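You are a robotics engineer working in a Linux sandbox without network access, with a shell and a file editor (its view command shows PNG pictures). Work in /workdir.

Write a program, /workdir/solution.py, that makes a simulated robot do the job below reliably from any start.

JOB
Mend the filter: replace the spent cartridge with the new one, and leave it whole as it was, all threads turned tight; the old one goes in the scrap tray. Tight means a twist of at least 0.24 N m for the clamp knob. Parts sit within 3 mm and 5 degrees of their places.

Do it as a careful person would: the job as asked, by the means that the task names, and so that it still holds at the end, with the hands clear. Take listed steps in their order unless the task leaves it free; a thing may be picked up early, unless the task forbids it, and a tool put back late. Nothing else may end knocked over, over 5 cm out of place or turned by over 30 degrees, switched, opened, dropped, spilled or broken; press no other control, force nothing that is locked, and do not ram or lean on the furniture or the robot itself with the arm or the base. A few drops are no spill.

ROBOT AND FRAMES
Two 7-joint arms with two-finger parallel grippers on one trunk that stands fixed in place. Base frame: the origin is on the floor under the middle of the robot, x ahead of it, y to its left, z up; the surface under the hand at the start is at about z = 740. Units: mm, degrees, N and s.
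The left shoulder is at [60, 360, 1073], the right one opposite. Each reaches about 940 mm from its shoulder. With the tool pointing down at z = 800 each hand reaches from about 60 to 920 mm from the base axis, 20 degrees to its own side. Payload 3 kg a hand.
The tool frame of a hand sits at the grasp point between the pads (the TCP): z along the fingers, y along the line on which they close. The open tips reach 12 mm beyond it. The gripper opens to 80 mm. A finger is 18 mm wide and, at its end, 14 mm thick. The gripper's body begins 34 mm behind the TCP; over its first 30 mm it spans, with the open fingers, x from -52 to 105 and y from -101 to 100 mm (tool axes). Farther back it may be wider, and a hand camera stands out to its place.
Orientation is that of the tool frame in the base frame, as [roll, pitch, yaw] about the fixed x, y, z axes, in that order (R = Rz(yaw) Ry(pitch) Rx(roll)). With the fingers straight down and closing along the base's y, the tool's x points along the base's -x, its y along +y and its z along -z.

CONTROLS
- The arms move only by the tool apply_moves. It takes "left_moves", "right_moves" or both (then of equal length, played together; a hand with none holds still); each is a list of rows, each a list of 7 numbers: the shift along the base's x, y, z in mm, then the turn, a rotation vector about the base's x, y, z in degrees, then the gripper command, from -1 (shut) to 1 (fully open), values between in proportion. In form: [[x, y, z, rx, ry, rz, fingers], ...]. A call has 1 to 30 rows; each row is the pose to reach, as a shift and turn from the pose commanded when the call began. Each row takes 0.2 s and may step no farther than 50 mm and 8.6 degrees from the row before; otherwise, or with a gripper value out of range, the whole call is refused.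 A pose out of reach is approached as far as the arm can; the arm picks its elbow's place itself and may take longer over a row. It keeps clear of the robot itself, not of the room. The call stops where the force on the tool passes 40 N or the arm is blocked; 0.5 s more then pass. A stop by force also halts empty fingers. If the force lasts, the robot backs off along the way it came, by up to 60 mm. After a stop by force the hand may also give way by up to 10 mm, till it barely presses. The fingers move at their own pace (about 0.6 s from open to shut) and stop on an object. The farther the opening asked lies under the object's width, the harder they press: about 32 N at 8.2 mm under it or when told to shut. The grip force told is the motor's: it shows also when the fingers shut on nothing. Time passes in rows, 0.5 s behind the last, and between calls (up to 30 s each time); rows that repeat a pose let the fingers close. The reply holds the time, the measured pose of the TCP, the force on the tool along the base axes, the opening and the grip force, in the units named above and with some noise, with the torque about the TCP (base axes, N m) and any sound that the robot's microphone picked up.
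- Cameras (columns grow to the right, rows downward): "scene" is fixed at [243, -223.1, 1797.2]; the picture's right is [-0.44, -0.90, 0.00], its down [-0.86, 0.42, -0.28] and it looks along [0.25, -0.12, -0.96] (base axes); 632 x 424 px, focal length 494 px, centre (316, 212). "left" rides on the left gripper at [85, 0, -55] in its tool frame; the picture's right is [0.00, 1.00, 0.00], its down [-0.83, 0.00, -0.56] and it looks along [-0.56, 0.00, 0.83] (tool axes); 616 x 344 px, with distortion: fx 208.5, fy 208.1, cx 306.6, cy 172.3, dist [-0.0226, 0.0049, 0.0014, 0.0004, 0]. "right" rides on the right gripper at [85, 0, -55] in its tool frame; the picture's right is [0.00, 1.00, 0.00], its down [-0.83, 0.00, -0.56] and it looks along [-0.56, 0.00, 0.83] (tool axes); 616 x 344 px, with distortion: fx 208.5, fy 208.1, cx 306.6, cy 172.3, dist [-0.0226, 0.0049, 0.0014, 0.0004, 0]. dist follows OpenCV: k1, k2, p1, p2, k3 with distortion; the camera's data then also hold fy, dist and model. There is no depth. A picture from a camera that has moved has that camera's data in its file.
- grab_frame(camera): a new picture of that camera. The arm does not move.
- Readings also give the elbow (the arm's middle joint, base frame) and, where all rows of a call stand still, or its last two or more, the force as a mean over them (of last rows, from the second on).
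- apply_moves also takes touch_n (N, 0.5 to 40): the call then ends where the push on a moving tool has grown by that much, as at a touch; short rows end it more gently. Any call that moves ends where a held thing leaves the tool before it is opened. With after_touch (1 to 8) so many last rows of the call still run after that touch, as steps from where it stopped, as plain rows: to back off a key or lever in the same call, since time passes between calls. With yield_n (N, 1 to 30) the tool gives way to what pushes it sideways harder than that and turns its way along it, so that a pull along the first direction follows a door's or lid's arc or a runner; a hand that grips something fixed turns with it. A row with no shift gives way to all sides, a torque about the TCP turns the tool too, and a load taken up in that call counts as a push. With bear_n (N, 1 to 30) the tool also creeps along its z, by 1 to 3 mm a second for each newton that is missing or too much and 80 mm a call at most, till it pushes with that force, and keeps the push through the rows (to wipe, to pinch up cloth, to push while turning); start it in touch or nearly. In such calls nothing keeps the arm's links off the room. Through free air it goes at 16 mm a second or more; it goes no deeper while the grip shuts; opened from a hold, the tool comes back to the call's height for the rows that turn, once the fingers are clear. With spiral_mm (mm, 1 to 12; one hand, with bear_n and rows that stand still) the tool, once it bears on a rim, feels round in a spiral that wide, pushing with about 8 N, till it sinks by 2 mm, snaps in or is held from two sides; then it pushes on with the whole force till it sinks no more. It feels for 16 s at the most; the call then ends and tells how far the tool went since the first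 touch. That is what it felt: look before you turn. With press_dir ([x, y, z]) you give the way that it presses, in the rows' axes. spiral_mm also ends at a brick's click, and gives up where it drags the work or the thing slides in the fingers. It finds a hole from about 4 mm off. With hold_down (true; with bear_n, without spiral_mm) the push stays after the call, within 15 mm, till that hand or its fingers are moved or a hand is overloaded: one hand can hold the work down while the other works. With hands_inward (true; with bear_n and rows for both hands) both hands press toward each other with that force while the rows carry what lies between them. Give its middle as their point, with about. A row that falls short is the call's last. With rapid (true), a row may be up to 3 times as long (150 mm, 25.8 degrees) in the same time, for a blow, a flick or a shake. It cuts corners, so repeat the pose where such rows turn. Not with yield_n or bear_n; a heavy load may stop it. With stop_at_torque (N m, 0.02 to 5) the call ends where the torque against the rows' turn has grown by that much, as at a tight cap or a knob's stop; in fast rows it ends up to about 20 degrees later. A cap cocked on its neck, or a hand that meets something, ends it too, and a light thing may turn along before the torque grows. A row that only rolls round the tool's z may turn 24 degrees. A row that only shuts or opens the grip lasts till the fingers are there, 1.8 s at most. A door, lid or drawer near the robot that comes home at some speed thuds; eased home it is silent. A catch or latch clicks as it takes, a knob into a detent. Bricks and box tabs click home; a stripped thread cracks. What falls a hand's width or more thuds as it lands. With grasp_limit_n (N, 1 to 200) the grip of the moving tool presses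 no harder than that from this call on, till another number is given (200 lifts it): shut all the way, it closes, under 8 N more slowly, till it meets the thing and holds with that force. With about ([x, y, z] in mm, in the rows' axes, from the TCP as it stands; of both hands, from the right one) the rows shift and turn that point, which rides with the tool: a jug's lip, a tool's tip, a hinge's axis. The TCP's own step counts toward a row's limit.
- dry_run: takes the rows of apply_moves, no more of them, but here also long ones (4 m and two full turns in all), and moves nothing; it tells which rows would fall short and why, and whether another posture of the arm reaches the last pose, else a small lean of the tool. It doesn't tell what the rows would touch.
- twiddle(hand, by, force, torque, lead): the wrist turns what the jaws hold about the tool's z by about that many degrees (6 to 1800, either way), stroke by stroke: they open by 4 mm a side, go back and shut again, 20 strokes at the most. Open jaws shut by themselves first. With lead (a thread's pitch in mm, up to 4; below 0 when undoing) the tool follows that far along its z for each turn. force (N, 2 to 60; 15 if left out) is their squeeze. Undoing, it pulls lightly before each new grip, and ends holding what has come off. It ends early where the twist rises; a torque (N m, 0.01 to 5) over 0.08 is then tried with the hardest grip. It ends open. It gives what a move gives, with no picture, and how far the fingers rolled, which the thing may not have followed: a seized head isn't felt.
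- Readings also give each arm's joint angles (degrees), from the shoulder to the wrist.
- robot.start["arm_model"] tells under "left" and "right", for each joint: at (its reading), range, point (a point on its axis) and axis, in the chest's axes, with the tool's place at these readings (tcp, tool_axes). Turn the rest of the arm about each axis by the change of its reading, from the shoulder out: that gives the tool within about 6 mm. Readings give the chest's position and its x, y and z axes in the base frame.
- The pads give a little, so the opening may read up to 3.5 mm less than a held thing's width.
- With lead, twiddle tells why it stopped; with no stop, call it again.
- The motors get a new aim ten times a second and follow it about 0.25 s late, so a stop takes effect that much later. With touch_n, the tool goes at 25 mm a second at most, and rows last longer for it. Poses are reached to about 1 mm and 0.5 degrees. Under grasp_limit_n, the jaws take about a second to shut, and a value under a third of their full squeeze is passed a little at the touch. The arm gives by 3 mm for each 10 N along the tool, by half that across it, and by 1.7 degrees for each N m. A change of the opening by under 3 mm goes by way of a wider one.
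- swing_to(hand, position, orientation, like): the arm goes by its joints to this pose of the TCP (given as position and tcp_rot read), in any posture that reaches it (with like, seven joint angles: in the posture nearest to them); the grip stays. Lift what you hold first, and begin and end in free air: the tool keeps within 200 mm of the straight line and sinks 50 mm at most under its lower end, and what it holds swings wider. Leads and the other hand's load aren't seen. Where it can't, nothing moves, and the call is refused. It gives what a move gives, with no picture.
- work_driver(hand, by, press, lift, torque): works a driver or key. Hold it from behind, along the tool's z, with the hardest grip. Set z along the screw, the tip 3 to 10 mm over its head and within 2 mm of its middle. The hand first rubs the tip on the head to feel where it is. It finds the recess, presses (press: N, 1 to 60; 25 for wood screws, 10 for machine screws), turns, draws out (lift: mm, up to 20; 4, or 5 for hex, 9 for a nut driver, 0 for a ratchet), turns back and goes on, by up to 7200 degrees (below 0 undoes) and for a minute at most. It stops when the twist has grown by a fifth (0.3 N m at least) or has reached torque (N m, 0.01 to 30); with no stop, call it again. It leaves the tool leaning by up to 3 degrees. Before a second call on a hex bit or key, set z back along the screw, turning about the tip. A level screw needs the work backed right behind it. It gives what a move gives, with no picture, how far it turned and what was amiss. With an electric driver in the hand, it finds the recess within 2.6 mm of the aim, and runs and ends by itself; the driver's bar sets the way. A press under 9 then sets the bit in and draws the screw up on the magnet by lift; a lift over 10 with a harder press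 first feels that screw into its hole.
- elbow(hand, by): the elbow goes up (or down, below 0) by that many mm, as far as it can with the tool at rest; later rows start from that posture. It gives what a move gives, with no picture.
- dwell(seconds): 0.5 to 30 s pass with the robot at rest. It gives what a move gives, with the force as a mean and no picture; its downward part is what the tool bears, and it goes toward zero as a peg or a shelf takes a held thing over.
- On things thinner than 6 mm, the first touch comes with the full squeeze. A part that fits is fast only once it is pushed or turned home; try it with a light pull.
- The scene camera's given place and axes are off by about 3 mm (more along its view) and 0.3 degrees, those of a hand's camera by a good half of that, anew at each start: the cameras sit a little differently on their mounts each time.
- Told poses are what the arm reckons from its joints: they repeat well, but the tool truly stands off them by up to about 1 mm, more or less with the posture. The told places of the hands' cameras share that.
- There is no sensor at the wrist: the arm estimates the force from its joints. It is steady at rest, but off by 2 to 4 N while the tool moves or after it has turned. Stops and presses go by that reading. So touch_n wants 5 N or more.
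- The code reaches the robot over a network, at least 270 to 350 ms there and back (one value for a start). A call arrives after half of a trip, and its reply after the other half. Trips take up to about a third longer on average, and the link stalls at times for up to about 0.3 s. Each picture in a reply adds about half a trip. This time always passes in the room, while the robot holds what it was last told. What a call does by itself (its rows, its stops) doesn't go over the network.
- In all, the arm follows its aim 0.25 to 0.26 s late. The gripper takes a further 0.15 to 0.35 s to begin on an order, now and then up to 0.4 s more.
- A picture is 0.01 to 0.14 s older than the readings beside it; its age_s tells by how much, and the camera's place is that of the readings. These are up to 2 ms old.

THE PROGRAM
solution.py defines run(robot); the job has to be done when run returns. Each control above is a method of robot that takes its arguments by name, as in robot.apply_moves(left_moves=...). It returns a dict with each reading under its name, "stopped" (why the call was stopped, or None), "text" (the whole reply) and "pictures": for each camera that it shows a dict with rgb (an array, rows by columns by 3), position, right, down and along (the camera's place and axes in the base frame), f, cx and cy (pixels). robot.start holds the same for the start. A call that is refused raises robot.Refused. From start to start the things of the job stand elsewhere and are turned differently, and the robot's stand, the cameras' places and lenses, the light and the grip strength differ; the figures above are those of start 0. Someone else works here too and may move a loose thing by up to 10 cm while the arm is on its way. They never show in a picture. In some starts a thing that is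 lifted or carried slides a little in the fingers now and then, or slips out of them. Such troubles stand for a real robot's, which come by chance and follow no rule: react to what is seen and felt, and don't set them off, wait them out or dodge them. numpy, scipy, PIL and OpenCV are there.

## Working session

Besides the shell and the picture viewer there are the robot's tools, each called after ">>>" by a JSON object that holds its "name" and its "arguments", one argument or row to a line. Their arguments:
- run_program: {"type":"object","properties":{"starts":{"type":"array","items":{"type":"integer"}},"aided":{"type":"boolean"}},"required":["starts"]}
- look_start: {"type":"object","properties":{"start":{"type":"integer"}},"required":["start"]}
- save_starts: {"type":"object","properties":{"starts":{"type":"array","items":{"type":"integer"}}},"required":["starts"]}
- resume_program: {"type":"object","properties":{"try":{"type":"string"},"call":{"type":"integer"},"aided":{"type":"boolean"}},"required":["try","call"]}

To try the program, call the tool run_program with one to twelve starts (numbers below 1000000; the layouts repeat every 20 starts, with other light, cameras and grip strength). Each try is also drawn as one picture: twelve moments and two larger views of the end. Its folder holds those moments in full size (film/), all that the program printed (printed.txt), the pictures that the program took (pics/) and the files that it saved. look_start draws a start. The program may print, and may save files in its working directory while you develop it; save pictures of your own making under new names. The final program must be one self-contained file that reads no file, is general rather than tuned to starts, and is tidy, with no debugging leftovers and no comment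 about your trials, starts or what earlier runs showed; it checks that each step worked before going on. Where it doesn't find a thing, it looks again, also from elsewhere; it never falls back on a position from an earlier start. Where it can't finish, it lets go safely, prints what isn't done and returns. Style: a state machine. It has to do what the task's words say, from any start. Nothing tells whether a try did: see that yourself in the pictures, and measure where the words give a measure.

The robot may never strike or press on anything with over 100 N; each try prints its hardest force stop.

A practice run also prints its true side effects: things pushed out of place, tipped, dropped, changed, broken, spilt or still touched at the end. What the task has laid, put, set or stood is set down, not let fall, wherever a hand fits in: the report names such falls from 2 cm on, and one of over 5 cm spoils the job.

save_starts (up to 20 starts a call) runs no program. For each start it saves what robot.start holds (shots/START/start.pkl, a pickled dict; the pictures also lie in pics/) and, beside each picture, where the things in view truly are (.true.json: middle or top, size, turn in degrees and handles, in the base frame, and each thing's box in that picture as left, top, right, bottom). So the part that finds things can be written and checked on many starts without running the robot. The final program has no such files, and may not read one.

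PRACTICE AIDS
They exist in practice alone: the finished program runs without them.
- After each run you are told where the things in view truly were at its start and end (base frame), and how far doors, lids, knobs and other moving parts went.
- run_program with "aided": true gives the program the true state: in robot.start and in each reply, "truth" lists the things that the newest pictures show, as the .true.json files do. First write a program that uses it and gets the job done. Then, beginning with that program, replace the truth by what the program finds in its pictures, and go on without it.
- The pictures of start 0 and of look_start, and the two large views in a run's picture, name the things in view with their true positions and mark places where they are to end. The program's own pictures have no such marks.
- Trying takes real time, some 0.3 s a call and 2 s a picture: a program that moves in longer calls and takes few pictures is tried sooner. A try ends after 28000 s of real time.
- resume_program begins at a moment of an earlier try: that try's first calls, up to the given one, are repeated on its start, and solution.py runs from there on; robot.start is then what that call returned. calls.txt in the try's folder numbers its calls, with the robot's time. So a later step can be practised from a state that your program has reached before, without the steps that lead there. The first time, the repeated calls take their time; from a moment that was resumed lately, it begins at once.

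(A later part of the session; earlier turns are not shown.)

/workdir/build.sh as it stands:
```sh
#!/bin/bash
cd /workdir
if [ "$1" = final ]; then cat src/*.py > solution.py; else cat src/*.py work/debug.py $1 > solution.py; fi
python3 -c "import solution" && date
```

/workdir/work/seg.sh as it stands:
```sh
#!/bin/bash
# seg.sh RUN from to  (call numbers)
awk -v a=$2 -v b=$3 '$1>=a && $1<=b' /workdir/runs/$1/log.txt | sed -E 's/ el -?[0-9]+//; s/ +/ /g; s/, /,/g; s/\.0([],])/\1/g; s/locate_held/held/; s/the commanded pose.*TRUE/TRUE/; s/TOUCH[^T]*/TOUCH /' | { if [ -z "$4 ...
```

>>> {"name": "run_program", "arguments": {
  "starts": [57,59,54],
  "aided": true
}}

```text
start 57: the program ran to its end; ended at 1166 s after 455 calls; force stops 0; side effects: none; picture: runs/026_start57/film.png
truly, at the start (base frame, mm): new cartridge middle [363.0, -29.0, 790.0], turned -54.0 degrees; filter housing middle [440.0, -135.0, 837.0], turned -90.0 degrees; clamp knob middle [440.0, -135.0, 916.0], turned -90.0 degrees; scrap tray top [355.0, -325.0, 744.0], turned 62.0 degrees; brass collar middle [445.0, 164.0, 746.0], turned 90.0 degrees; seal ring middle [380.0, 164.0, 744.0], turned 90.0 degrees; tap bonnet middle [510.0, 164.0, 755.0], turned 90.0 degrees; ball washer middle [315.0, 164.0, 745.0], turned 90.0 degrees; brass collar middle [445.0, 222.0, 746.0], turned 90.0 degrees; seal ring middle [380.0, 222.0, 744.0], turned 90.0 degrees; tap bonnet middle [510.0, 222.0, 755.0], turned 90.0 degrees; ball washer middle [315.0, 222.0, 745.0], turned 90.0 degrees; scrap tray middle [355.0, -325.0, 757.0], turned -118.0 degrees; brass collar middle [445.0, 280.0, 746.0], turned 90.0 degrees; seal ring middle [380.0, 280.0, 744.0], turned 90.0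 degrees; tap bonnet middle [510.0, 280.0, 755.0], turned 90.0 degrees
truly, at the end (base frame, mm): new cartridge middle [441.0, -135.0, 828.0], turned -29.0 degrees; filter housing middle [440.0, -135.0, 837.0], turned -89.0 degrees; clamp knob middle [440.0, -135.0, 916.0], turned 147.0 degrees; spent cartridge middle [353.0, -326.0, 794.0], turned -90.0 degrees; scrap tray top [355.0, -325.0, 744.0], turned 62.0 degrees; scrap tray middle [355.0, -325.0, 757.0], turned -118.0 degrees
the housing slipped out of the fingers
the new cartridge slipped out of the fingers
the new cartridge cannot be taken from above
the housing is in the way
the new cartridge cannot be taken from above
the new cartridge cannot be taken from above
the housing slipped out of the fingers
the clamp knob still turned
done

start 59: the program ran to its end; ended at 1104 s after 437 calls; force stops 0; side effects: none; picture: runs/026_start59/film.png
truly, at the start (base frame, mm): new cartridge middle [520.0, -115.0, 790.0], turned -132.0 degrees; filter housing middle [540.0, -335.0, 837.0], turned -90.0 degrees; clamp knob middle [540.0, -335.0, 916.0], turned -90.0 degrees; scrap tray top [505.0, -543.0, 744.0], turned 80.0 degrees; scrap tray middle [505.0, -543.0, 757.0], turned -100.0 degrees; ball washer middle [415.0, -36.0, 745.0], turned 90.0 degrees; ball washer middle [415.0, 22.0, 745.0], turned 90.0 degrees
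truly, at the end (base frame, mm): new cartridge middle [541.0, -335.0, 828.0], turned -136.0 degrees; filter housing middle [541.0, -335.0, 837.0], turned -103.0 degrees; clamp knob middle [540.0, -335.0, 916.0], turned -173.0 degrees; spent cartridge middle [498.0, -543.0, 794.0], turned -87.0 degrees; scrap tray top [505.0, -543.0, 744.0], turned 80.0 degrees; scrap tray middle [505.0, -543.0, 757.0], turned -100.0 degrees; water filter leaflet middle [795.0, -478.0, 873.0], turned -99.0 degrees; blue badge middle [460.0, 545.0, 785.0], turned -90.0 degrees
the housing slipped out of the fingers
the new cartridge slipped out of the fingers
the new cartridge cannot be taken from above
the new cartridge slipped out of the fingers
the new cartridge cannot be taken from above
the new cartridge cannot be taken from above
the housing slipped out of the fingers
the clamp knob still turned
done

start 54: the program ran to its end; ended at 1102 s after 448 calls; force stops 0; side effects: none; picture: runs/026_start54/film.png
truly, at the start (base frame, mm): new cartridge middle [513.0, -121.0, 790.0], turned -13.0 degrees; filter housing middle [590.0, -335.0, 837.0], turned -90.0 degrees; clamp knob middle [590.0, -335.0, 916.0], turned -90.0 degrees; scrap tray top [608.0, -535.0, 744.0], turned 66.0 degrees; brass collar middle [595.0, -36.0, 746.0], turned 90.0 degrees; tap bonnet middle [660.0, -36.0, 755.0], turned 90.0 degrees; brass collar middle [595.0, 22.0, 746.0], turned 90.0 degrees; tap bonnet middle [660.0, 22.0, 755.0], turned 90.0 degrees; seal ring middle [530.0, -36.0, 744.0], turned 90.0 degrees; seal ring middle [530.0, 22.0, 744.0], turned 90.0 degrees; ball washer middle [465.0, -36.0, 745.0], turned 90.0 degrees; brass collar middle [595.0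, 80.0, 746.0], turned 90.0 degrees; tap bonnet middle [660.0, 80.0, 755.0], turned 90.0 degrees; ball washer middle [465.0, 22.0, 745.0], turned 90.0 degrees; seal ring middle [530.0, 80.0, 744.0], turned 90.0 degrees
truly, at the end (base frame, mm): new cartridge middle [590.0, -334.0, 828.0], turned 166.0 degrees; filter housing middle [590.0, -335.0, 837.0], turned -129.0 degrees; clamp knob middle [590.0, -335.0, 916.0], turned -175.0 degrees; spent cartridge middle [605.0, -534.0, 794.0], turned -98.0 degrees; scrap tray top [608.0, -535.0, 744.0], turned 66.0 degrees; scrap tray middle [608.0, -535.0, 757.0], turned -114.0 degrees; water filter leaflet middle [847.0, -490.0, 873.0], turned -90.0 degrees
the housing slipped out of the fingers
the housing slipped out of the fingers
the new cartridge slipped out of the fingers
the new cartridge cannot be taken from above
the housing is in the way
the new cartridge cannot be taken from above
the new cartridge cannot be taken from above
the housing slipped out of the fingers
the clamp knob still turned
done
```

```bash
cd /workdir && ./build.sh
```

```text
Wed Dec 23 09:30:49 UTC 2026
```

>>> {"name": "run_program", "arguments": {
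  "starts": [1069,2070,3071,4072,5073,6074,7075,8076,9077,10078,11079,12080],
  "aided": true
}}

```text
start 1069: the program ran to its end; ended at 582 s after 261 calls; force stops 0; side effects: none; picture: runs/027_start1069/film.png
truly, at the start (base frame, mm): new cartridge middle [495.0, -268.0, 790.0], turned -75.0 degrees; filter housing middle [540.0, -385.0, 837.0], turned -90.0 degrees; clamp knob middle [540.0, -385.0, 916.0], turned -90.0 degrees; scrap tray top [477.0, -543.0, 744.0], turned 85.0 degrees; scrap tray middle [477.0, -543.0, 757.0], turned -95.0 degrees
truly, at the end (base frame, mm): new cartridge middle [540.0, -384.0, 828.0], turned -59.0 degrees; filter housing middle [541.0, -384.0, 837.0], turned -90.0 degrees; clamp knob middle [540.0, -385.0, 916.0], turned -174.0 degrees; spent cartridge middle [476.0, -544.0, 794.0], turned -90.0 degrees; scrap tray top [477.0, -543.0, 744.0], turned 85.0 degrees; scrap tray middle [477.0, -543.0, 757.0], turned -95.0 degrees; water filter leaflet middle [748.0, -498.0, 873.0], turned -79.0 degrees; blue badge middle [460.0, 495.0, 785.0], turned -90.0 degrees
the clamp knob still turned
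done

start 2070: the program ran to its end; ended at 254 s after 111 calls; force stops 0; side effects: filter housing on the floor; picture: runs/027_start2070/film.png
truly, at the start (base frame, mm): new cartridge middle [676.0, -84.0, 790.0], turned -67.0 degrees; filter housing middle [590.0, -185.0, 837.0], turned -90.0 degrees; clamp knob middle [590.0, -185.0, 916.0], turned -90.0 degrees; scrap tray top [587.0, -398.0, 744.0], turned 96.0 degrees; ball washer middle [465.0, 114.0, 745.0], turned 90.0 degrees; ball washer middle [465.0, 172.0, 745.0], turned 90.0 degrees
truly, at the end (base frame, mm): new cartridge middle [676.0, -84.0, 790.0], turned -67.0 degrees; pressure disc middle [590.0, -185.0, 884.0], turned -90.0 degrees; filter housing middle [-287.0, -239.0, 29.0], turned 67.0 degrees; clamp knob middle [535.0, -32.0, 751.0], turned -180.0 degrees; spent cartridge middle [590.0, -185.0, 828.0], turned -90.0 degrees; scrap tray top [587.0, -398.0, 744.0], turned 96.0 degrees; ball washer middle [465.0, 114.0, 745.0], turned 90.0 degrees; seal ring middle [530.0, 114.0, 744.0], turned 90.0 degrees; ball washer middle [465.0, 172.0, 745.0], turned 90.0 degrees; seal ring middle [530.0, 172.0, 744.0], turned 90.0 degrees; brass collar middle [595.0, 114.0, 746.0], turned 90.0 degrees; brass collar middle [595.0, 172.0, 746.0], turned 90.0 degrees; ball washer middle [465.0, 230.0, 745.0], turned 90.0 degrees; seal ring middle [530.0, 230.0, 744.0], turned 90.0 degrees; tap bonnet middle [660.0, 114.0, 755.0], turned 90.0 degrees; tap bonnet middle [660.0, 172.0, 755.0], turned 90.0 degrees
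the housing slipped out of the fingers
cannot go on: the housing is not to be seen
not done: housing to the bench; pressure disc to the bench; spent cartridge to the tray; new cartridge to the rod; pressure disc to the rod; housing to the rod; clamp knob to the rod

start 3071: the program ran to its end; ended at 595 s after 281 calls; force stops 0; side effects: none; picture: runs/027_start3071/film.png
truly, at the start (base frame, mm): new cartridge middle [612.0, -85.0, 790.0], turned -118.0 degrees; filter housing middle [640.0, -235.0, 837.0], turned -90.0 degrees; clamp knob middle [640.0, -235.0, 916.0], turned -90.0 degrees; scrap tray top [568.0, -392.0, 744.0], turned 125.0 degrees; scrap tray middle [568.0, -392.0, 757.0], turned -55.0 degrees
truly, at the end (base frame, mm): new cartridge middle [640.0, -235.0, 828.0], turned -109.0 degrees; filter housing middle [640.0, -235.0, 837.0], turned -90.0 degrees; clamp knob middle [640.0, -235.0, 916.0], turned 156.0 degrees; spent cartridge middle [566.0, -393.0, 794.0], turned -120.0 degrees; scrap tray top [568.0, -392.0, 744.0], turned 125.0 degrees; scrap tray middle [568.0, -392.0, 757.0], turned -55.0 degrees; water filter leaflet middle [826.0, -379.0, 873.0], turned -95.0 degrees
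the clamp knob is not where it was
done

start 4072: the program ran to its end; ended at 597 s after 264 calls; force stops 0; side effects: none; picture: runs/027_start4072/film.png
truly, at the start (base frame, mm): new cartridge middle [507.0, 3.0, 790.0], turned -139.0 degrees; filter housing middle [540.0, -135.0, 837.0], turned -90.0 degrees; clamp knob middle [540.0, -135.0, 916.0], turned -90.0 degrees; scrap tray top [486.0, -328.0, 744.0], turned 57.0 degrees; tap bonnet middle [610.0, 164.0, 755.0], turned 90.0 degrees; brass collar middle [545.0, 164.0, 746.0], turned 90.0 degrees; scrap tray middle [486.0, -328.0, 757.0], turned -123.0 degrees; seal ring middle [480.0, 164.0, 744.0], turned 90.0 degrees; tap bonnet middle [610.0, 222.0, 755.0], turned 90.0 degrees; brass collar middle [545.0, 222.0, 746.0], turned 90.0 degrees; seal ring middle [480.0, 222.0, 744.0], turned 90.0 degrees; ball washer middle [415.0, 164.0, 745.0], turned 90.0 degrees; tap bonnet middle [610.0, 280.0, 755.0], turned 90.0 degrees; brass collar middle [545.0, 280.0, 746.0], turned 90.0 degrees; ball washer middle [415.0, 222.0, 745.0], turned 90.0 degrees; drip grille middle [702.0, 197.0, 751.0], turned -90.0 degrees
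truly, at the end (base frame, mm): new cartridge middle [540.0, -135.0, 828.0], turned -138.0 degrees; filter housing middle [540.0, -135.0, 837.0], turned -90.0 degrees; clamp knob middle [540.0, -135.0, 916.0], turned 148.0 degrees; spent cartridge middle [483.0, -330.0, 794.0], turned -90.0 degrees; scrap tray top [486.0, -328.0, 744.0], turned 57.0 degrees; scrap tray middle [486.0, -328.0, 757.0], turned -123.0 degrees; water filter leaflet middle [789.0, -282.0, 873.0], turned -89.0 degrees
the clamp knob still turned
done

start 5073: the program ran to its end; ended at 585 s after 272 calls; force stops 0; side effects: none; picture: runs/027_start5073/film.png
truly, at the start (base frame, mm): new cartridge middle [584.0, 24.0, 790.0], turned -28.0 degrees; filter housing middle [540.0, -135.0, 837.0], turned -90.0 degrees; clamp knob middle [540.0, -135.0, 916.0], turned -90.0 degrees; scrap tray top [506.0, -308.0, 744.0], turned 92.0 degrees; tap bonnet middle [610.0, 164.0, 755.0], turned 90.0 degrees; tap bonnet middle [610.0, 222.0, 755.0], turned 90.0 degrees; beer tap leaflet middle [889.0, 220.0, 873.0], turned -90.0 degrees
truly, at the end (base frame, mm): new cartridge middle [540.0, -135.0, 828.0], turned -28.0 degrees; filter housing middle [540.0, -134.0, 837.0], turned -90.0 degrees; clamp knob middle [540.0, -135.0, 916.0], turned 150.0 degrees; spent cartridge middle [506.0, -308.0, 794.0], turned -90.0 degrees; scrap tray top [506.0, -308.0, 744.0], turned 92.0 degrees; scrap tray middle [506.0, -308.0, 757.0], turned -88.0 degrees; water filter leaflet middle [761.0, -277.0, 873.0], turned -92.0 degrees
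the pressure disc is not where it was
the clamp knob still turned
done

start 6074: the program ran to its end; ended at 573 s after 263 calls; force stops 0; side effects: none; picture: runs/027_start6074/film.png
truly, at the start (base frame, mm): new cartridge middle [513.0, -121.0, 790.0], turned -13.0 degrees; filter housing middle [590.0, -335.0, 837.0], turned -90.0 degrees; clamp knob middle [590.0, -335.0, 916.0], turned -90.0 degrees; scrap tray top [608.0, -535.0, 744.0], turned 66.0 degrees; tap bonnet middle [660.0, -36.0, 755.0], turned 90.0 degrees; tap bonnet middle [660.0, 22.0, 755.0], turned 90.0 degrees; brass collar middle [595.0, -36.0, 746.0], turned 90.0 degrees; brass collar middle [595.0, 22.0, 746.0], turned 90.0 degrees; tap bonnet middle [660.0, 80.0, 755.0], turned 90.0 degrees; seal ring middle [530.0, -36.0, 744.0], turned 90.0 degrees; seal ring middle [530.0, 22.0, 744.0], turned 90.0 degrees; brass collar middle [595.0, 80.0, 746.0], turned 90.0 degrees; seal ring middle [530.0, 80.0, 744.0], turned 90.0 degrees; ball washer middle [465.0, -36.0, 745.0], turned 90.0 degrees; ball washer middle [465.0, 22.0, 745.0], turned 90.0 degrees; drip grille middle [752.0, -3.0, 751.0], turned -90.0 degrees
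truly, at the end (base frame, mm): new cartridge middle [590.0, -335.0, 828.0], turned -13.0 degrees; filter housing middle [590.0, -334.0, 837.0], turned -90.0 degrees; clamp knob middle [590.0, -335.0, 916.0], turned 179.0 degrees; spent cartridge middle [604.0, -539.0, 794.0], turned -90.0 degrees; scrap tray top [608.0, -535.0, 744.0], turned 66.0 degrees; scrap tray middle [608.0, -535.0, 757.0], turned -114.0 degrees; water filter leaflet middle [847.0, -490.0, 873.0], turned -90.0 degrees
the clamp knob still turned
done

start 7075: the program ran to its end; ended at 586 s after 270 calls; force stops 0; side effects: none; picture: runs/027_start7075/film.png
truly, at the start (base frame, mm): new cartridge middle [530.0, -187.0, 790.0], turned 169.0 degrees; filter housing middle [590.0, -385.0, 837.0], turned -90.0 degrees; clamp knob middle [590.0, -385.0, 916.0], turned -90.0 degrees; scrap tray top [561.0, -584.0, 744.0], turned 56.0 degrees; ball washer middle [465.0, -28.0, 745.0], turned 90.0 degrees; ball washer middle [465.0, -86.0, 745.0], turned 90.0 degrees; ball washer middle [465.0, 30.0, 745.0], turned 90.0 degrees; seal ring middle [530.0, -28.0, 744.0], turned 90.0 degrees; seal ring middle [530.0, -86.0, 744.0], turned 90.0 degrees; seal ring middle [530.0, 30.0, 744.0], turned 90.0 degrees
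truly, at the end (base frame, mm): new cartridge middle [591.0, -385.0, 828.0], turned 168.0 degrees; filter housing middle [591.0, -385.0, 837.0], turned -91.0 degrees; clamp knob middle [590.0, -385.0, 916.0], turned -173.0 degrees; spent cartridge middle [557.0, -587.0, 794.0], turned -90.0 degrees; scrap tray top [561.0, -584.0, 744.0], turned 56.0 degrees; scrap tray middle [561.0, -584.0, 757.0], turned -124.0 degrees; water filter leaflet middle [797.0, -525.0, 873.0], turned -94.0 degrees
the clamp knob still turned
done

start 8076: the program ran to its end; ended at 605 s after 277 calls; force stops 1, the hardest at 40 N; side effects: none; picture: runs/027_start8076/film.png
truly, at the start (base frame, mm): new cartridge middle [428.0, -46.0, 790.0], turned -91.0 degrees; filter housing middle [490.0, -185.0, 837.0], turned -90.0 degrees; clamp knob middle [490.0, -185.0, 916.0], turned -90.0 degrees; scrap tray top [371.0, -177.0, 744.0], turned -4.0 degrees; water filter leaflet middle [684.0, -285.0, 873.0], turned -81.0 degrees
truly, at the end (base frame, mm): new cartridge middle [491.0, -185.0, 828.0], turned -91.0 degrees; filter housing middle [489.0, -185.0, 837.0], turned -87.0 degrees; clamp knob middle [490.0, -185.0, 916.0], turned 164.0 degrees; spent cartridge middle [371.0, -178.0, 794.0], turned -90.0 degrees; scrap tray top [371.0, -177.0, 744.0], turned -4.0 degrees; scrap tray middle [371.0, -177.0, 757.0], turned 176.0 degrees; water filter leaflet middle [684.0, -285.0, 873.0], turned -81.0 degrees
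the place for the housing is no longer free
the clamp knob still turned
done

start 9077: the program ran to its end; ended at 418 s after 194 calls; force stops 0; side effects: none; picture: runs/027_start9077/film.png
truly, at the start (base frame, mm): new cartridge middle [363.0, -29.0, 790.0], turned -54.0 degrees; filter housing middle [440.0, -135.0, 837.0], turned -90.0 degrees; clamp knob middle [440.0, -135.0, 916.0], turned -90.0 degrees; scrap tray top [355.0, -325.0, 744.0], turned 62.0 degrees; ball washer middle [315.0, 164.0, 745.0], turned 90.0 degrees; seal ring middle [380.0, 164.0, 744.0], turned 90.0 degrees; brass collar middle [445.0, 164.0, 746.0], turned 90.0 degrees; scrap tray middle [355.0, -325.0, 757.0], turned -118.0 degrees; ball washer middle [315.0, 222.0, 745.0], turned 90.0 degrees; seal ring middle [380.0, 222.0, 744.0], turned 90.0 degrees; tap bonnet middle [510.0, 164.0, 755.0], turned 90.0 degrees; brass collar middle [445.0, 222.0, 746.0], turned 90.0 degrees; tap bonnet middle [510.0, 222.0, 755.0], turned 90.0 degrees
truly, at the end (base frame, mm): new cartridge middle [561.0, -142.0, 790.0], turned -84.0 degrees; pressure disc middle [545.0, -383.0, 746.0], turned -82.0 degrees; filter housing middle [513.0, 2.0, 807.0], turned -90.0 degrees; clamp knob middle [528.0, -271.0, 751.0], turned 180.0 degrees; spent cartridge middle [353.0, -323.0, 794.0], turned -90.0 degrees; scrap tray top [355.0, -325.0, 744.0], turned 62.0 degrees; water filter leaflet middle [739.0, -282.0, 873.0], turned -84.0 degrees; scrap tray middle [355.0, -325.0, 757.0], turned -118.0 degrees
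the arm was stopped in free air
the arm was stopped in free air
the arm was stopped in free air
cannot go on: the arm was stopped in free air
not done: new cartridge to the rod; pressure disc to the rod; housing to the rod; clamp knob to the rod

start 10078: the program ran to its end; ended at 645 s after 310 calls; force stops 0; side effects: none; picture: runs/027_start10078/film.png
truly, at the start (base frame, mm): new cartridge middle [658.0, -150.0, 790.0], turned 50.0 degrees; filter housing middle [590.0, -285.0, 837.0], turned -90.0 degrees; clamp knob middle [590.0, -285.0, 916.0], turned -90.0 degrees; scrap tray top [530.0, -440.0, 744.0], turned 90.0 degrees
truly, at the end (base frame, mm): new cartridge middle [590.0, -285.0, 828.0], turned 46.0 degrees; filter housing middle [590.0, -285.0, 837.0], turned -91.0 degrees; clamp knob middle [590.0, -285.0, 916.0], turned 174.0 degrees; spent cartridge middle [532.0, -442.0, 794.0], turned -90.0 degrees; scrap tray top [530.0, -440.0, 744.0], turned 90.0 degrees; scrap tray middle [530.0, -440.0, 757.0], turned -90.0 degrees; water filter leaflet middle [805.0, -435.0, 873.0], turned -88.0 degrees
the housing slipped out of the fingers
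the place for the spent cartridge is no longer free
the new cartridge slipped out of the fingers
the clamp knob still turned
done

start 11079: the program ran to its end; ended at 648 s after 292 calls; force stops 0; side effects: none; picture: runs/027_start11079/film.png
truly, at the start (base frame, mm): new cartridge middle [520.0, -115.0, 790.0], turned -132.0 degrees; filter housing middle [540.0, -335.0, 837.0], turned -90.0 degrees; clamp knob middle [540.0, -335.0, 916.0], turned -90.0 degrees; scrap tray top [505.0, -543.0, 744.0], turned 80.0 degrees; seal ring middle [480.0, -36.0, 744.0], turned 90.0 degrees; brass collar middle [545.0, -36.0, 746.0], turned 90.0 degrees; seal ring middle [480.0, 22.0, 744.0], turned 90.0 degrees; ball washer middle [415.0, -36.0, 745.0], turned 90.0 degrees; brass collar middle [545.0, 22.0, 746.0], turned 90.0 degrees; tap bonnet middle [610.0, -36.0, 755.0], turned 90.0 degrees; ball washer middle [415.0, 22.0, 745.0], turned 90.0 degrees; tap bonnet middle [610.0, 22.0, 755.0], turned 90.0 degrees; scrap tray middle [505.0, -543.0, 757.0], turned -100.0 degrees; seal ring middle [480.0, 80.0, 744.0], turned 90.0 degrees; brass collar middle [545.0, 80.0, 746.0], turned 90.0 degrees; ball washer middle [415.0, 80.0, 745.0], turned 90.0 degrees
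truly, at the end (base frame, mm): new cartridge middle [539.0, -334.0, 828.0], turned -132.0 degrees; filter housing middle [540.0, -334.0, 837.0], turned -90.0 degrees; clamp knob middle [540.0, -335.0, 916.0], turned -177.0 degrees; spent cartridge middle [503.0, -541.0, 794.0], turned -96.0 degrees; scrap tray top [505.0, -543.0, 744.0], turned 80.0 degrees; scrap tray middle [505.0, -543.0, 757.0], turned -100.0 degrees; water filter leaflet middle [795.0, -478.0, 873.0], turned -99.0 degrees; blue badge middle [460.0, 545.0, 785.0], turned -90.0 degrees
the pressure disc slipped out of the fingers
the clamp knob still turned
done

start 12080: the program ran to its end; ended at 565 s after 274 calls; force stops 0; side effects: none; picture: runs/027_start12080/film.png
truly, at the start (base frame, mm): new cartridge middle [441.0, -262.0, 790.0], turned 59.0 degrees; filter housing middle [540.0, -335.0, 837.0], turned -90.0 degrees; clamp knob middle [540.0, -335.0, 916.0], turned -90.0 degrees; scrap tray top [484.0, -460.0, 744.0], turned 63.0 degrees; ball washer middle [415.0, -36.0, 745.0], turned 90.0 degrees; ball washer middle [415.0, 22.0, 745.0], turned 90.0 degrees; seal ring middle [480.0, -36.0, 744.0], turned 90.0 degrees; seal ring middle [480.0, 22.0, 744.0], turned 90.0 degrees; ball washer middle [415.0, 80.0, 745.0], turned 90.0 degrees; brass collar middle [545.0, -36.0, 746.0], turned 90.0 degrees; seal ring middle [480.0, 80.0, 744.0], turned 90.0 degrees; brass collar middle [545.0, 22.0, 746.0], turned 90.0 degrees; scrap tray middle [484.0, -460.0, 757.0], turned -117.0 degrees; tap bonnet middle [610.0, -36.0, 755.0], turned 90.0 degrees; brass collar middle [545.0, 80.0, 746.0], turned 90.0 degrees; tap bonnet middle [610.0, 22.0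, 755.0], turned 90.0 degrees
truly, at the end (base frame, mm): new cartridge middle [540.0, -334.0, 828.0], turned 59.0 degrees; filter housing middle [541.0, -334.0, 837.0], turned -90.0 degrees; clamp knob middle [540.0, -335.0, 916.0], turned -172.0 degrees; spent cartridge middle [482.0, -461.0, 794.0], turned -90.0 degrees; scrap tray top [484.0, -460.0, 744.0], turned 63.0 degrees; scrap tray middle [484.0, -460.0, 757.0], turned -117.0 degrees; water filter leaflet middle [773.0, -481.0, 873.0], turned -95.0 degrees; blue badge middle [460.0, 545.0, 785.0], turned -90.0 degrees
the clamp knob still turned
done
```

```bash
cd /workdir && n=$(grep "stopped in free" runs/027_start9077/log.txt | head -1 | awk '{print $1}'); W=330 work/seg.sh 027_start9077 $((n-5)) $((n+3)) q | grep -vE "pic #"; echo; n=$(grep "slipped" runs/027_start2070/log.txt | head -1 | awk '{print $1}'); W=260 work/seg.sh 027_start2070 $((n-3)) $((n+1)) | grep -vE "pic #"; echo;  n=$(grep "no longer free" runs/027_start8076/log.txt | head -1 | awk '{print $1}'); grep MOVED runs/027_start8076/log.txt; grep -E "stopped" runs/027_start8076/log.txt | grep -v TOUCH | sed -E 's/ q \[.*el -?[0-9]+//; s/ +/ /g' | cut -c1-260; grep twiddle runs/027_start3071/log.txt | sed -E 's/ q \[.*el -?[0-9]+//; s/ +/ /g' | cut -c1-220
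```

```text
159 322.6 mv 6 r [362.7,-28.1,845.7] [179.8,-0.2,-180] F [3.6,-0.1,-2.1] gap 61.0 0.0 q [-71,-18,124,146,34,28,23] 
160 324.6 mv 1 r [362.7,-27.9,846.1] [180,0.3,180] F [3.5,1.7,1.4] gap 44.7 41.7 q [-71,-18,124,146,34,28,24] 
160 324.6 STATE lift ('new cartridge','rod')
161 324.6 STATE fit ('new cartridge','rod')
162 328.0 mv 8 r [363,-28,1051.9] [179.8,0.1,179.9] F [2,-1.1,-2.3] gap 44.7 41.5 q [-72,29,124,138,-27,62,69] TRUE [363,-29,995] foot 945.0 tilt 1
163 329.3 mv 2 r [362.6,-28.5,1091.2] [179.8,0,-180] F [2.5,1.9,-0.2] gap 44.7 42.2 q [-74,31,128,134,-26,68,69] TRUE [363,-29,1035] foot 985.0 tilt 1
164 331.6 mv 5 r [375.7,-45.9,1083.6] [-179.9,0.2,-179.9] F [3.7,-0.6,-0.7] gap 44.7 41.6 q [-76,32,127,135,-27,68,67] the right forearm leant on something,up to 59 N | stops so far: 1 | stopped in row 3 (right hand): the arm was blocked (forearm on something outside); TRUE [376,-47,1027] foot 977.0 tilt 1
164 331.6 PRINT the arm was stopped in free air
165 332.7 mv 1 r [374,-43.5,1102.9] [-179.6,0.3,-179.7] F [2.6,-0.2,-3.3] gap 44.7 41.7 q [-76,33,128,133,-27,71,67] the right forearm leant on something,up to 35 N | hardest press of base,trunk or arm so far: 35 N | stops so far: 1 TRUE [374,-45,1047] foot 996.0 tilt 1
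166 334.6 mv 5 r [372.8,-43.7,1102] [-179.5,0.3,-179.6] F [-0.2,1.9,-0.4] gap 44.7 42.0 q [-81,29,132,133,-23,69,64] the right forearm leant on something,up to 48 N | hardest press of base,trunk or arm so far: 48 N | stops so far: 2 | stopped in row 2 (right hand): the arm was blocked (forearm on something outside); TRUE [373,-4
166 334.6 PRINT the arm was stopped in free air
167 335.7 mv 1 r [374,-44.9,1121.6] [-179.6,0.2,-179.7] F [1.9,-0.4,-2.7] gap 44.7 41.8 q [-81,30,133,131,-23,72,64] hardest press of base,trunk or arm so far: 48 N | stops so far: 2 TRUE [374,-46,1065] foot 1015.0 tilt 1

 93 203.7 held housing foot [ 0. 0. 115.6] swing 0.0 roll 0.0 same 1 centre [ 486.35 -270.97 1012.77] TRUE [486,-272,1012] foot 945.0 tilt 0 
 93 203.7 locate_tray (array([ 586.13,-396.71]),5) [([587,-398,744],96.0)] 
 93 203.7 locate new cartridge v1 t1 -> [678.74 -81.2 790. ] tilt 0 hd 0 0.83 TRUE [676,-84,790] foot 740.0 tilt 0 
 93 203.7 locate clamp knob v1 t1 -> [537.09 -29.34 751. ] tilt 0 hd 0 0.91 TRUE [535,-32,751] foot 740.0 tilt 0 
 93 203.7 STATE set_down ('housing','bench')
 94 205.8 mv 1 r [486.3,-271.2,1060.6] [-179.9,0.1,-179.9] F [-0.4,-0.5,-2.2] gap 59.3 42.1 TRUE [486,-272,1012] foot 945.0 tilt 0
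 94 205.8 hover Stance(place=array([ 486.33,-271.14,855.6 ]),yaw=np.float64(0.0),lean=np.float64(0.0),room=np.float64(25.0),righting=False)
 95 213.2 mv 30 r [486.9,-270.7,915.4] [-179.9,0,-179.9] F [-0.7,1,1.7] gap 0.0 29.9 heard: thud,thud | stopped in row 30 (right hand): the held thing left the tool; TRUE [-160,-206,91] foot 21.0 tilt 59
 95 213.2 STATE recover ('housing','bench')
 96 214.9 mv 1 r [486.9,-270.7,915.4] [-179.9,0,-179.9] F [-0.5,0.9,1.7] gap 74.1 0.0 
 96 214.9 MOVED filter housing [-160. -206. 91.] -> [-287. -240. 29.] 90
 96 214.9 PRINT the housing slipped out of the fingers
 97 216.2 mv 2 r [486.4,-270.8,957.4] [-179.9,0.1,-179.9] F [0.3,-0.8,-1.5] gap 74.1 0.1 

 73 155.7 MOVED clamp knob [ 490. -185.  923.] -> [ 490. -185.  928.] 0
238 482.8 mv 1 r [490.3, -184.0, 925.6] [179.8, 0.1, 114.0] F [-2.0, 1.0, -2.8] gap 39.4 0.0 stops so far: 1, the hardest at 40 N | stopped in row 1 (right hand): the force on the tool passed its limit at 40 N (the readings are from after the stop); the comman
265 571.2 KEYS ['stopped', 'text', 'time', 'stops so far', 'fingers rolled', 'strokes', 'truth', 'pictures']
265 571.2 mv twiddle r [489.9, -184.0, 920.0] [179.7, 0.2, -85.5] F [1.2, 3.7, -2.8] gap 51.8 0.0 stops so far: 1, the hardest at 40 N | fingers rolled: 163.0 | strokes: 4 | stopped: the twist at the wrist rose to the torque asked for 
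269 592.3 KEYS ['stopped', 'text', 'time', 'stops so far', 'fingers rolled', 'strokes', 'truth', 'pictures']
269 592.3 mv twiddle r [489.5, -184.2, 920.7] [180.0, 0.1, -89.4] F [0.1, 3.2, -1.6] gap 54.0 0.1 stops so far: 1, the hardest at 40 N | fingers rolled: 51.0 | strokes: 2 | stopped: the twist at the wrist rose to the torque asked for 
273 584.3 mv twiddle r [639.8, -235.0, 920.9] [-180.0, -0.1, 148.6] F [1.7, 1.0, 1.7] gap 51.7 0.0 fingers rolled: 114.0 | strokes: 3 | stopped: the twist at the wrist rose to the torque asked for 
```

```bash
cd /workdir && wc -l src/* && cat src/a_head.py && cat src/d_arm.py
```

```text
   81 src/a_head.py
  292 src/b_view.py
  215 src/c_find.py
  147 src/d_arm.py
  115 src/dd_room.py
  642 src/e_job.py
 1492 total
"""Change the cartridge of the bench water filter.

From the base up, the filter's tie rod carries cartridge, pressure disc, housing
and clamp knob. The right hand takes the stack apart, puts the spent cartridge
in the scrap tray, rebuilds the stack round the new one and tightens the knob.
Units are mm, degrees and N, in the base frame.
"""
from collections import Counter, defaultdict
from contextlib import suppress
from copy import copy
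from dataclasses import dataclass, replace
from functools import cached_property
from itertools import chain, islice, product

import cv2
import numpy as np
from scipy import ndimage
from scipy.spatial.transform import Rotation

UP = np.array([0.0, 0.0, 1.0])
BENCH = 740.0


@dataclass(frozen=True)
class Part:
    """A round part, described along its axis from its foot up."""
    name: str
    drums: tuple    # (radius, from, to) of each of its cylinders
    bore: float     # radius of the countersunk hole at both ends; 0 if the ends differ
    colour: str
    seat: float     # height of its foot over the bench when it is fitted
    grip: float     # height of the TCP over its foot when it is held
    waist: float    # height at which a leaning hand can hold it with the palm clear
    tilts: tuple    # of its axis, in the ways that it can lie after a fall

    @property
    def radius(self):
        return max(drum[0] for drum in self.drums)

    @property
    def height(self):
        return self.drums[-1][2]

    @property
    def opening(self):
        """The gap of the fingers as they come and go."""
        return 2 * self.radius + 15

    def middle(self, pose):
        return pose.point(self.height / 2)

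    def sag(self, axis):
        """How far its lowest point is under its middle when its axis points that way."""
        return max(radius * np.hypot(*axis[:2]) - (end - self.height / 2) * axis[2]
                   for radius, *ends in self.drums for end in ends)

    def lowest(self, pose):
        """The least z of any of its points."""
        return self.middle(pose)[2] - self.sag(pose.axis)


KNOB = Part("clamp knob", ((9.0, 0.0, 8.2), (17.6, 8.2, 19.8), (15.4, 19.8, 22.0)), bore=0.0, colour="black",
            seat=165.0, grip=16.0, waist=14.0, tilts=(44, 90, 180))
HOUSING = Part("housing", ((29.8, 0.0, 124.3), (15.2, 124.3, 135.0)), bore=0.0, colour="blue",
               seat=30.0, grip=116.0, waist=106.0, tilts=(90,))
DISC = Part("pressure disc", ((19.85, 0.0, 12.0),), bore=4.5, colour="orange",
            seat=138.0, grip=13.5, waist=6.0, tilts=(90,))
SPENT = Part("spent cartridge", ((23.0, 0.0, 100.0),), bore=7.0, colour="brown",
             seat=38.0, grip=106.0, waist=75.0, tilts=(90,))
NEW = replace(SPENT, name="new cartridge", colour="white", grip=105.5)
CLOSED = replace(HOUSING, name="closed filter",
                 drums=HOUSING.drums + tuple((r, a + HOUSING.height, b + HOUSING.height) for r, a, b in KNOB.drums))

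ROD_TOP = BENCH + 177.0
KNOB_REST = ROD_TOP - 5.0     # the foot of the knob as it rests on the thread's start
PERCH = ROD_TOP - 122.0       # the foot of a fallen housing whose hole has missed the rod
PITCH = 1.25
TRAY_SIZE = np.array([150.0, 100.0])
TRAY_RIM = BENCH + 35.0
TRAY_FLOOR = BENCH + 4.0


# ---------------------------------------------------------------- the arm

class Dropped(Exception):
    """The held part has left the fingers."""


class Stuck(Exception):
    """The job cannot go on."""


class Arm:
    """One arm, moved to absolute poses; `aim` is the pose last commanded."""

    def __init__(self, robot, side):
        self.robot, self.side, self.reply = robot, side, robot.start
        self.shoulder = np.array([60.0, 360.0 if side == "left" else -360.0])
        self.lose_aim()
        self.opening, self.squeeze = 80.0, 200
        self.load, self.width = None, 0.0
        self.mount_error = np.zeros(5)
        camera = robot.start["pictures"][side]
        self.mount = self.axes.T @ (camera["position"] - self.place), camera_axes(camera) @ self.axes

    def reading(self, name):
        return np.array(self.reply[f"{self.side}_{name}"], float)

    @property
    def place(self):
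        return self.reading("position")

    @property
    def axes(self):
        return Rotation.from_euler("xyz", self.reading("tcp_rot"), degrees=True).as_matrix()

    @property
    def gap(self):
        return float(self.reading("finger_gap"))

    @property
    def wrist(self):
        return self.reading("joint angles")[6]

    def bearing(self, place):
        return heading(place[:2] - self.shoulder)

    def elbow_strays(self, xy, least_y):
        """Whether the shoulder is turned far, or so that the elbow would pass a y with the hand low or high at xy."""
        swivel, bearing = np.radians([self.reading("joint angles")[0], self.bearing(xy)])
        forward = np.linalg.norm(xy[:2] - self.shoulder) - np.array([300.0, 480.0])
        elbow_y = self.shoulder[1] + forward * np.sin(swivel) + 82 * np.sin(bearing - swivel)
        return elbow_y.min() < least_y or abs(np.degrees(swivel) - self.bearing(self.aim) / 2) > 45

    def lose_aim(self):
        """After a stop the aim is known only roughly; the readings of the next free moves refine it."""
        self.aim, self.aim_axes, self.fixes = self.place, self.axes, np.zeros(3)

    def call(self, control, **arguments):
        self.reply = getattr(self.robot, control)(**arguments)
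        if self.load and self.gap < self.width - 6:
            self.lose_aim()
            raise Dropped
        return self.reply["stopped"]

    def play(self, rows, **options):
        moves = [[*map(float, row), self.opening / 40 - 1] for row in rows]
        return self.call("apply_moves", **{f"{self.side}_moves": moves}, **options)

    def shift(self, way, spin=np.zeros(3), step=45.0, swing=8.3, **options):
        """Shift and turn the tool along a straight line; True unless something stopped it."""
        count = max(np.linalg.norm(way) / step, np.linalg.norm(spin) / swing, 0.1)
        if options:
            shares = np.linspace(0, 1, int(np.ceil(count)) + 1)
        else:
            shares = (1 - np.cos(np.linspace(0, np.pi, int(np.ceil(count * np.pi / 2)) + 1))) / 2
        for first in range(0, len(shares) - 1, 30):
            rows = np.outer(shares[first + 1:first + 31] - shares[first], np.r_[way, spin])
            stopped = self.play(rows, **options)
            if stopped and "row's line" in stopped and not np.any(spin):
                self.aim = self.aim + unit(way) * (unit(way) @ (self.place - self.aim))
                self.fixes[way != 0] = 0
            elif stopped:
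                self.lose_aim()
            if stopped:
                return False
            self.aim, self.aim_axes = self.aim + rows[-1, :3], turn(rows[-1, 3:]) @ self.aim_axes
        return True

    def move(self, place, axes=None, step=45.0, **options):
        """Go to a pose through free air, rolling whichever way keeps the wrist within its range."""
        axes = self.aim_axes if axes is None else axes
        spin = Rotation.from_matrix(axes @ self.aim_axes.T).as_rotvec(degrees=True)
        wrist = self.wrist - spin[2] + self.bearing(place) - self.bearing(self.aim)
        if abs(spin[2]) > 60 and not -195 < wrist < 125:
            spin -= 360 * unit(spin)
        if max(np.linalg.norm(place - self.aim), np.linalg.norm(spin) / 3) < 0.1:
            return True
        if not self.shift(place - self.aim, spin, step, **options):
            return False
        if np.linalg.norm(self.place - self.aim) > 8:
            self.aim, self.fixes = self.place, np.zeros(3)
            return False
        self.fixes = np.minimum(self.fixes + 1, 8)
        lag = Rotation.from_matrix(self.axes @ self.aim_axes.T).as_rotvec(degrees=True)
        self.aim = self.aim + (self.place - self.aim) / self.fixes
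        self.aim_axes = turn(lag / self.fixes[0]) @ self.aim_axes
        return True

    def square_shoulder(self):
        """Turn the shoulder to face ahead, with the tool where it is."""
        joints = self.reading("joint angles")
        joints[[0, 2, 4]] = 0.0, self.bearing(self.aim), 0.0
        with suppress(self.robot.Refused):
            self.call("swing_to", hand=self.side, position=self.place.tolist(),
                      orientation=self.reading("tcp_rot").tolist(), like=joints.tolist())
            self.lose_aim()

    def creep(self, place):
        """Go slowly to a place among other things; True unless the tool touched one."""
        return self.move(place, step=5.0, touch_n=12.0)

    def reaches(self, place, axes):
        """Whether the tool can turn to the given axes where it is, and then go to the place."""
        spin = Rotation.from_matrix(axes @ self.aim_axes.T).as_rotvec(degrees=True)
        rows = [[*map(float, np.r_[share * (place - self.aim), spin]), self.opening / 40 - 1] for share in (0, 1)]
        return "fall short" not in self.robot.dry_run(**{f"{self.side}_moves": rows})["text"]

    def feel(self, rise, step=2.0, force=6.0):
        """Go up or down by `rise`; True if the tool met something on the way."""
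        return not self.shift(UP * rise, step=step, touch_n=force)

    def roll(self, angle, rise=0.0, **options):
        """Turn the upright tool anticlockwise, seen from above."""
        return self.shift(UP * rise, UP * angle, swing=23.0, grasp_limit_n=self.squeeze, **options)

    def fingers(self, opening, squeeze=200):
        self.opening, self.squeeze = opening, squeeze
        self.play(np.zeros((1, 6)), grasp_limit_n=squeeze)

    def look(self):
        return self.view(self.robot.grab_frame(camera=self.side))

    def view(self, reply):
        picture = reply["pictures"][self.side]
        axes = camera_axes(picture).T @ self.mount[1]
        return View(picture, (picture["position"] - axes @ self.mount[0], axes, self.gap)).remounted(self.mount_error)
```

```bash
cd /workdir && cat build.sh work/seg.sh work/sum.sh work/ed.py; ls runs | tail -20
```

```text
#!/bin/bash
cd /workdir
if [ "$1" = final ]; then cat src/*.py > solution.py; else cat src/*.py work/debug.py $1 > solution.py; fi
python3 -c "import solution" && date
#!/bin/bash
# seg.sh RUN from to  (call numbers)
awk -v a=$2 -v b=$3 '$1>=a && $1<=b' /workdir/runs/$1/log.txt | sed -E 's/ el -?[0-9]+//; s/ +/ /g; s/, /,/g; s/\.0([],])/\1/g; s/locate_held/held/; s/the commanded pose.*TRUE/TRUE/; s/TOUCH[^T]*/TOUCH /' | { if [ -z "$4" ]; then sed -E 's/ q \[[^]]*\]//'; else cat; fi; } | cut -c1-${W:-200} | head -70
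#!/bin/bash
# sum.sh RUNPREFIX [pattern] [max lines per run]
P=${2:-"MOVED|PRINT|CAL|same 0|NONE|twiddle"}
for d in /workdir/runs/$1*; do echo "== $(basename $d)"; grep -E "$P" $d/log.txt | sed -E 's/ q \[.*el -?[0-9]+//; s/ +/ /g; s/locate_held/held/; s/the twist at the wrist rose to the//' | cut -c1-170 | head -${3:-25}; done
def sub(f,a,b):
    f='/workdir/'+({'a':'src/a_head.py','b':'src/b_view.py','c':'src/c_find.py','d':'src/d_arm.py','e':'src/e_job.py'}.get(f,f))
    s=open(f).read(); assert s.count(a)==1,(f,a,s.count(a)); open(f,'w').write(s.replace(a,b))
def block(f,start,end,new):
    """Replace from `start` up to (not including) `end`."""
    f='/workdir/'+({'a':'src/a_head.py','b':'src/b_view.py','c':'src/c_find.py','d':'src/d_arm.py','e':'src/e_job.py'}.get(f,f))
    s=open(f).read(); assert s.count(start)==1,(start,s.count(start)); i=s.index(start); j=s.index(end,i+len(start)) if end else len(s)
    open(f,'w').write(s[:i]+new+s[j:])
024_start59
025_start46
025_start51
025_start57
025_start59
026_start54
026_start57
026_start59
027_start10078
027_start1069
027_start11079
027_start12080
027_start2070
027_start3071
027_start4072
027_start5073
027_start6074
027_start7075
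027_start8076
027_start9077
```

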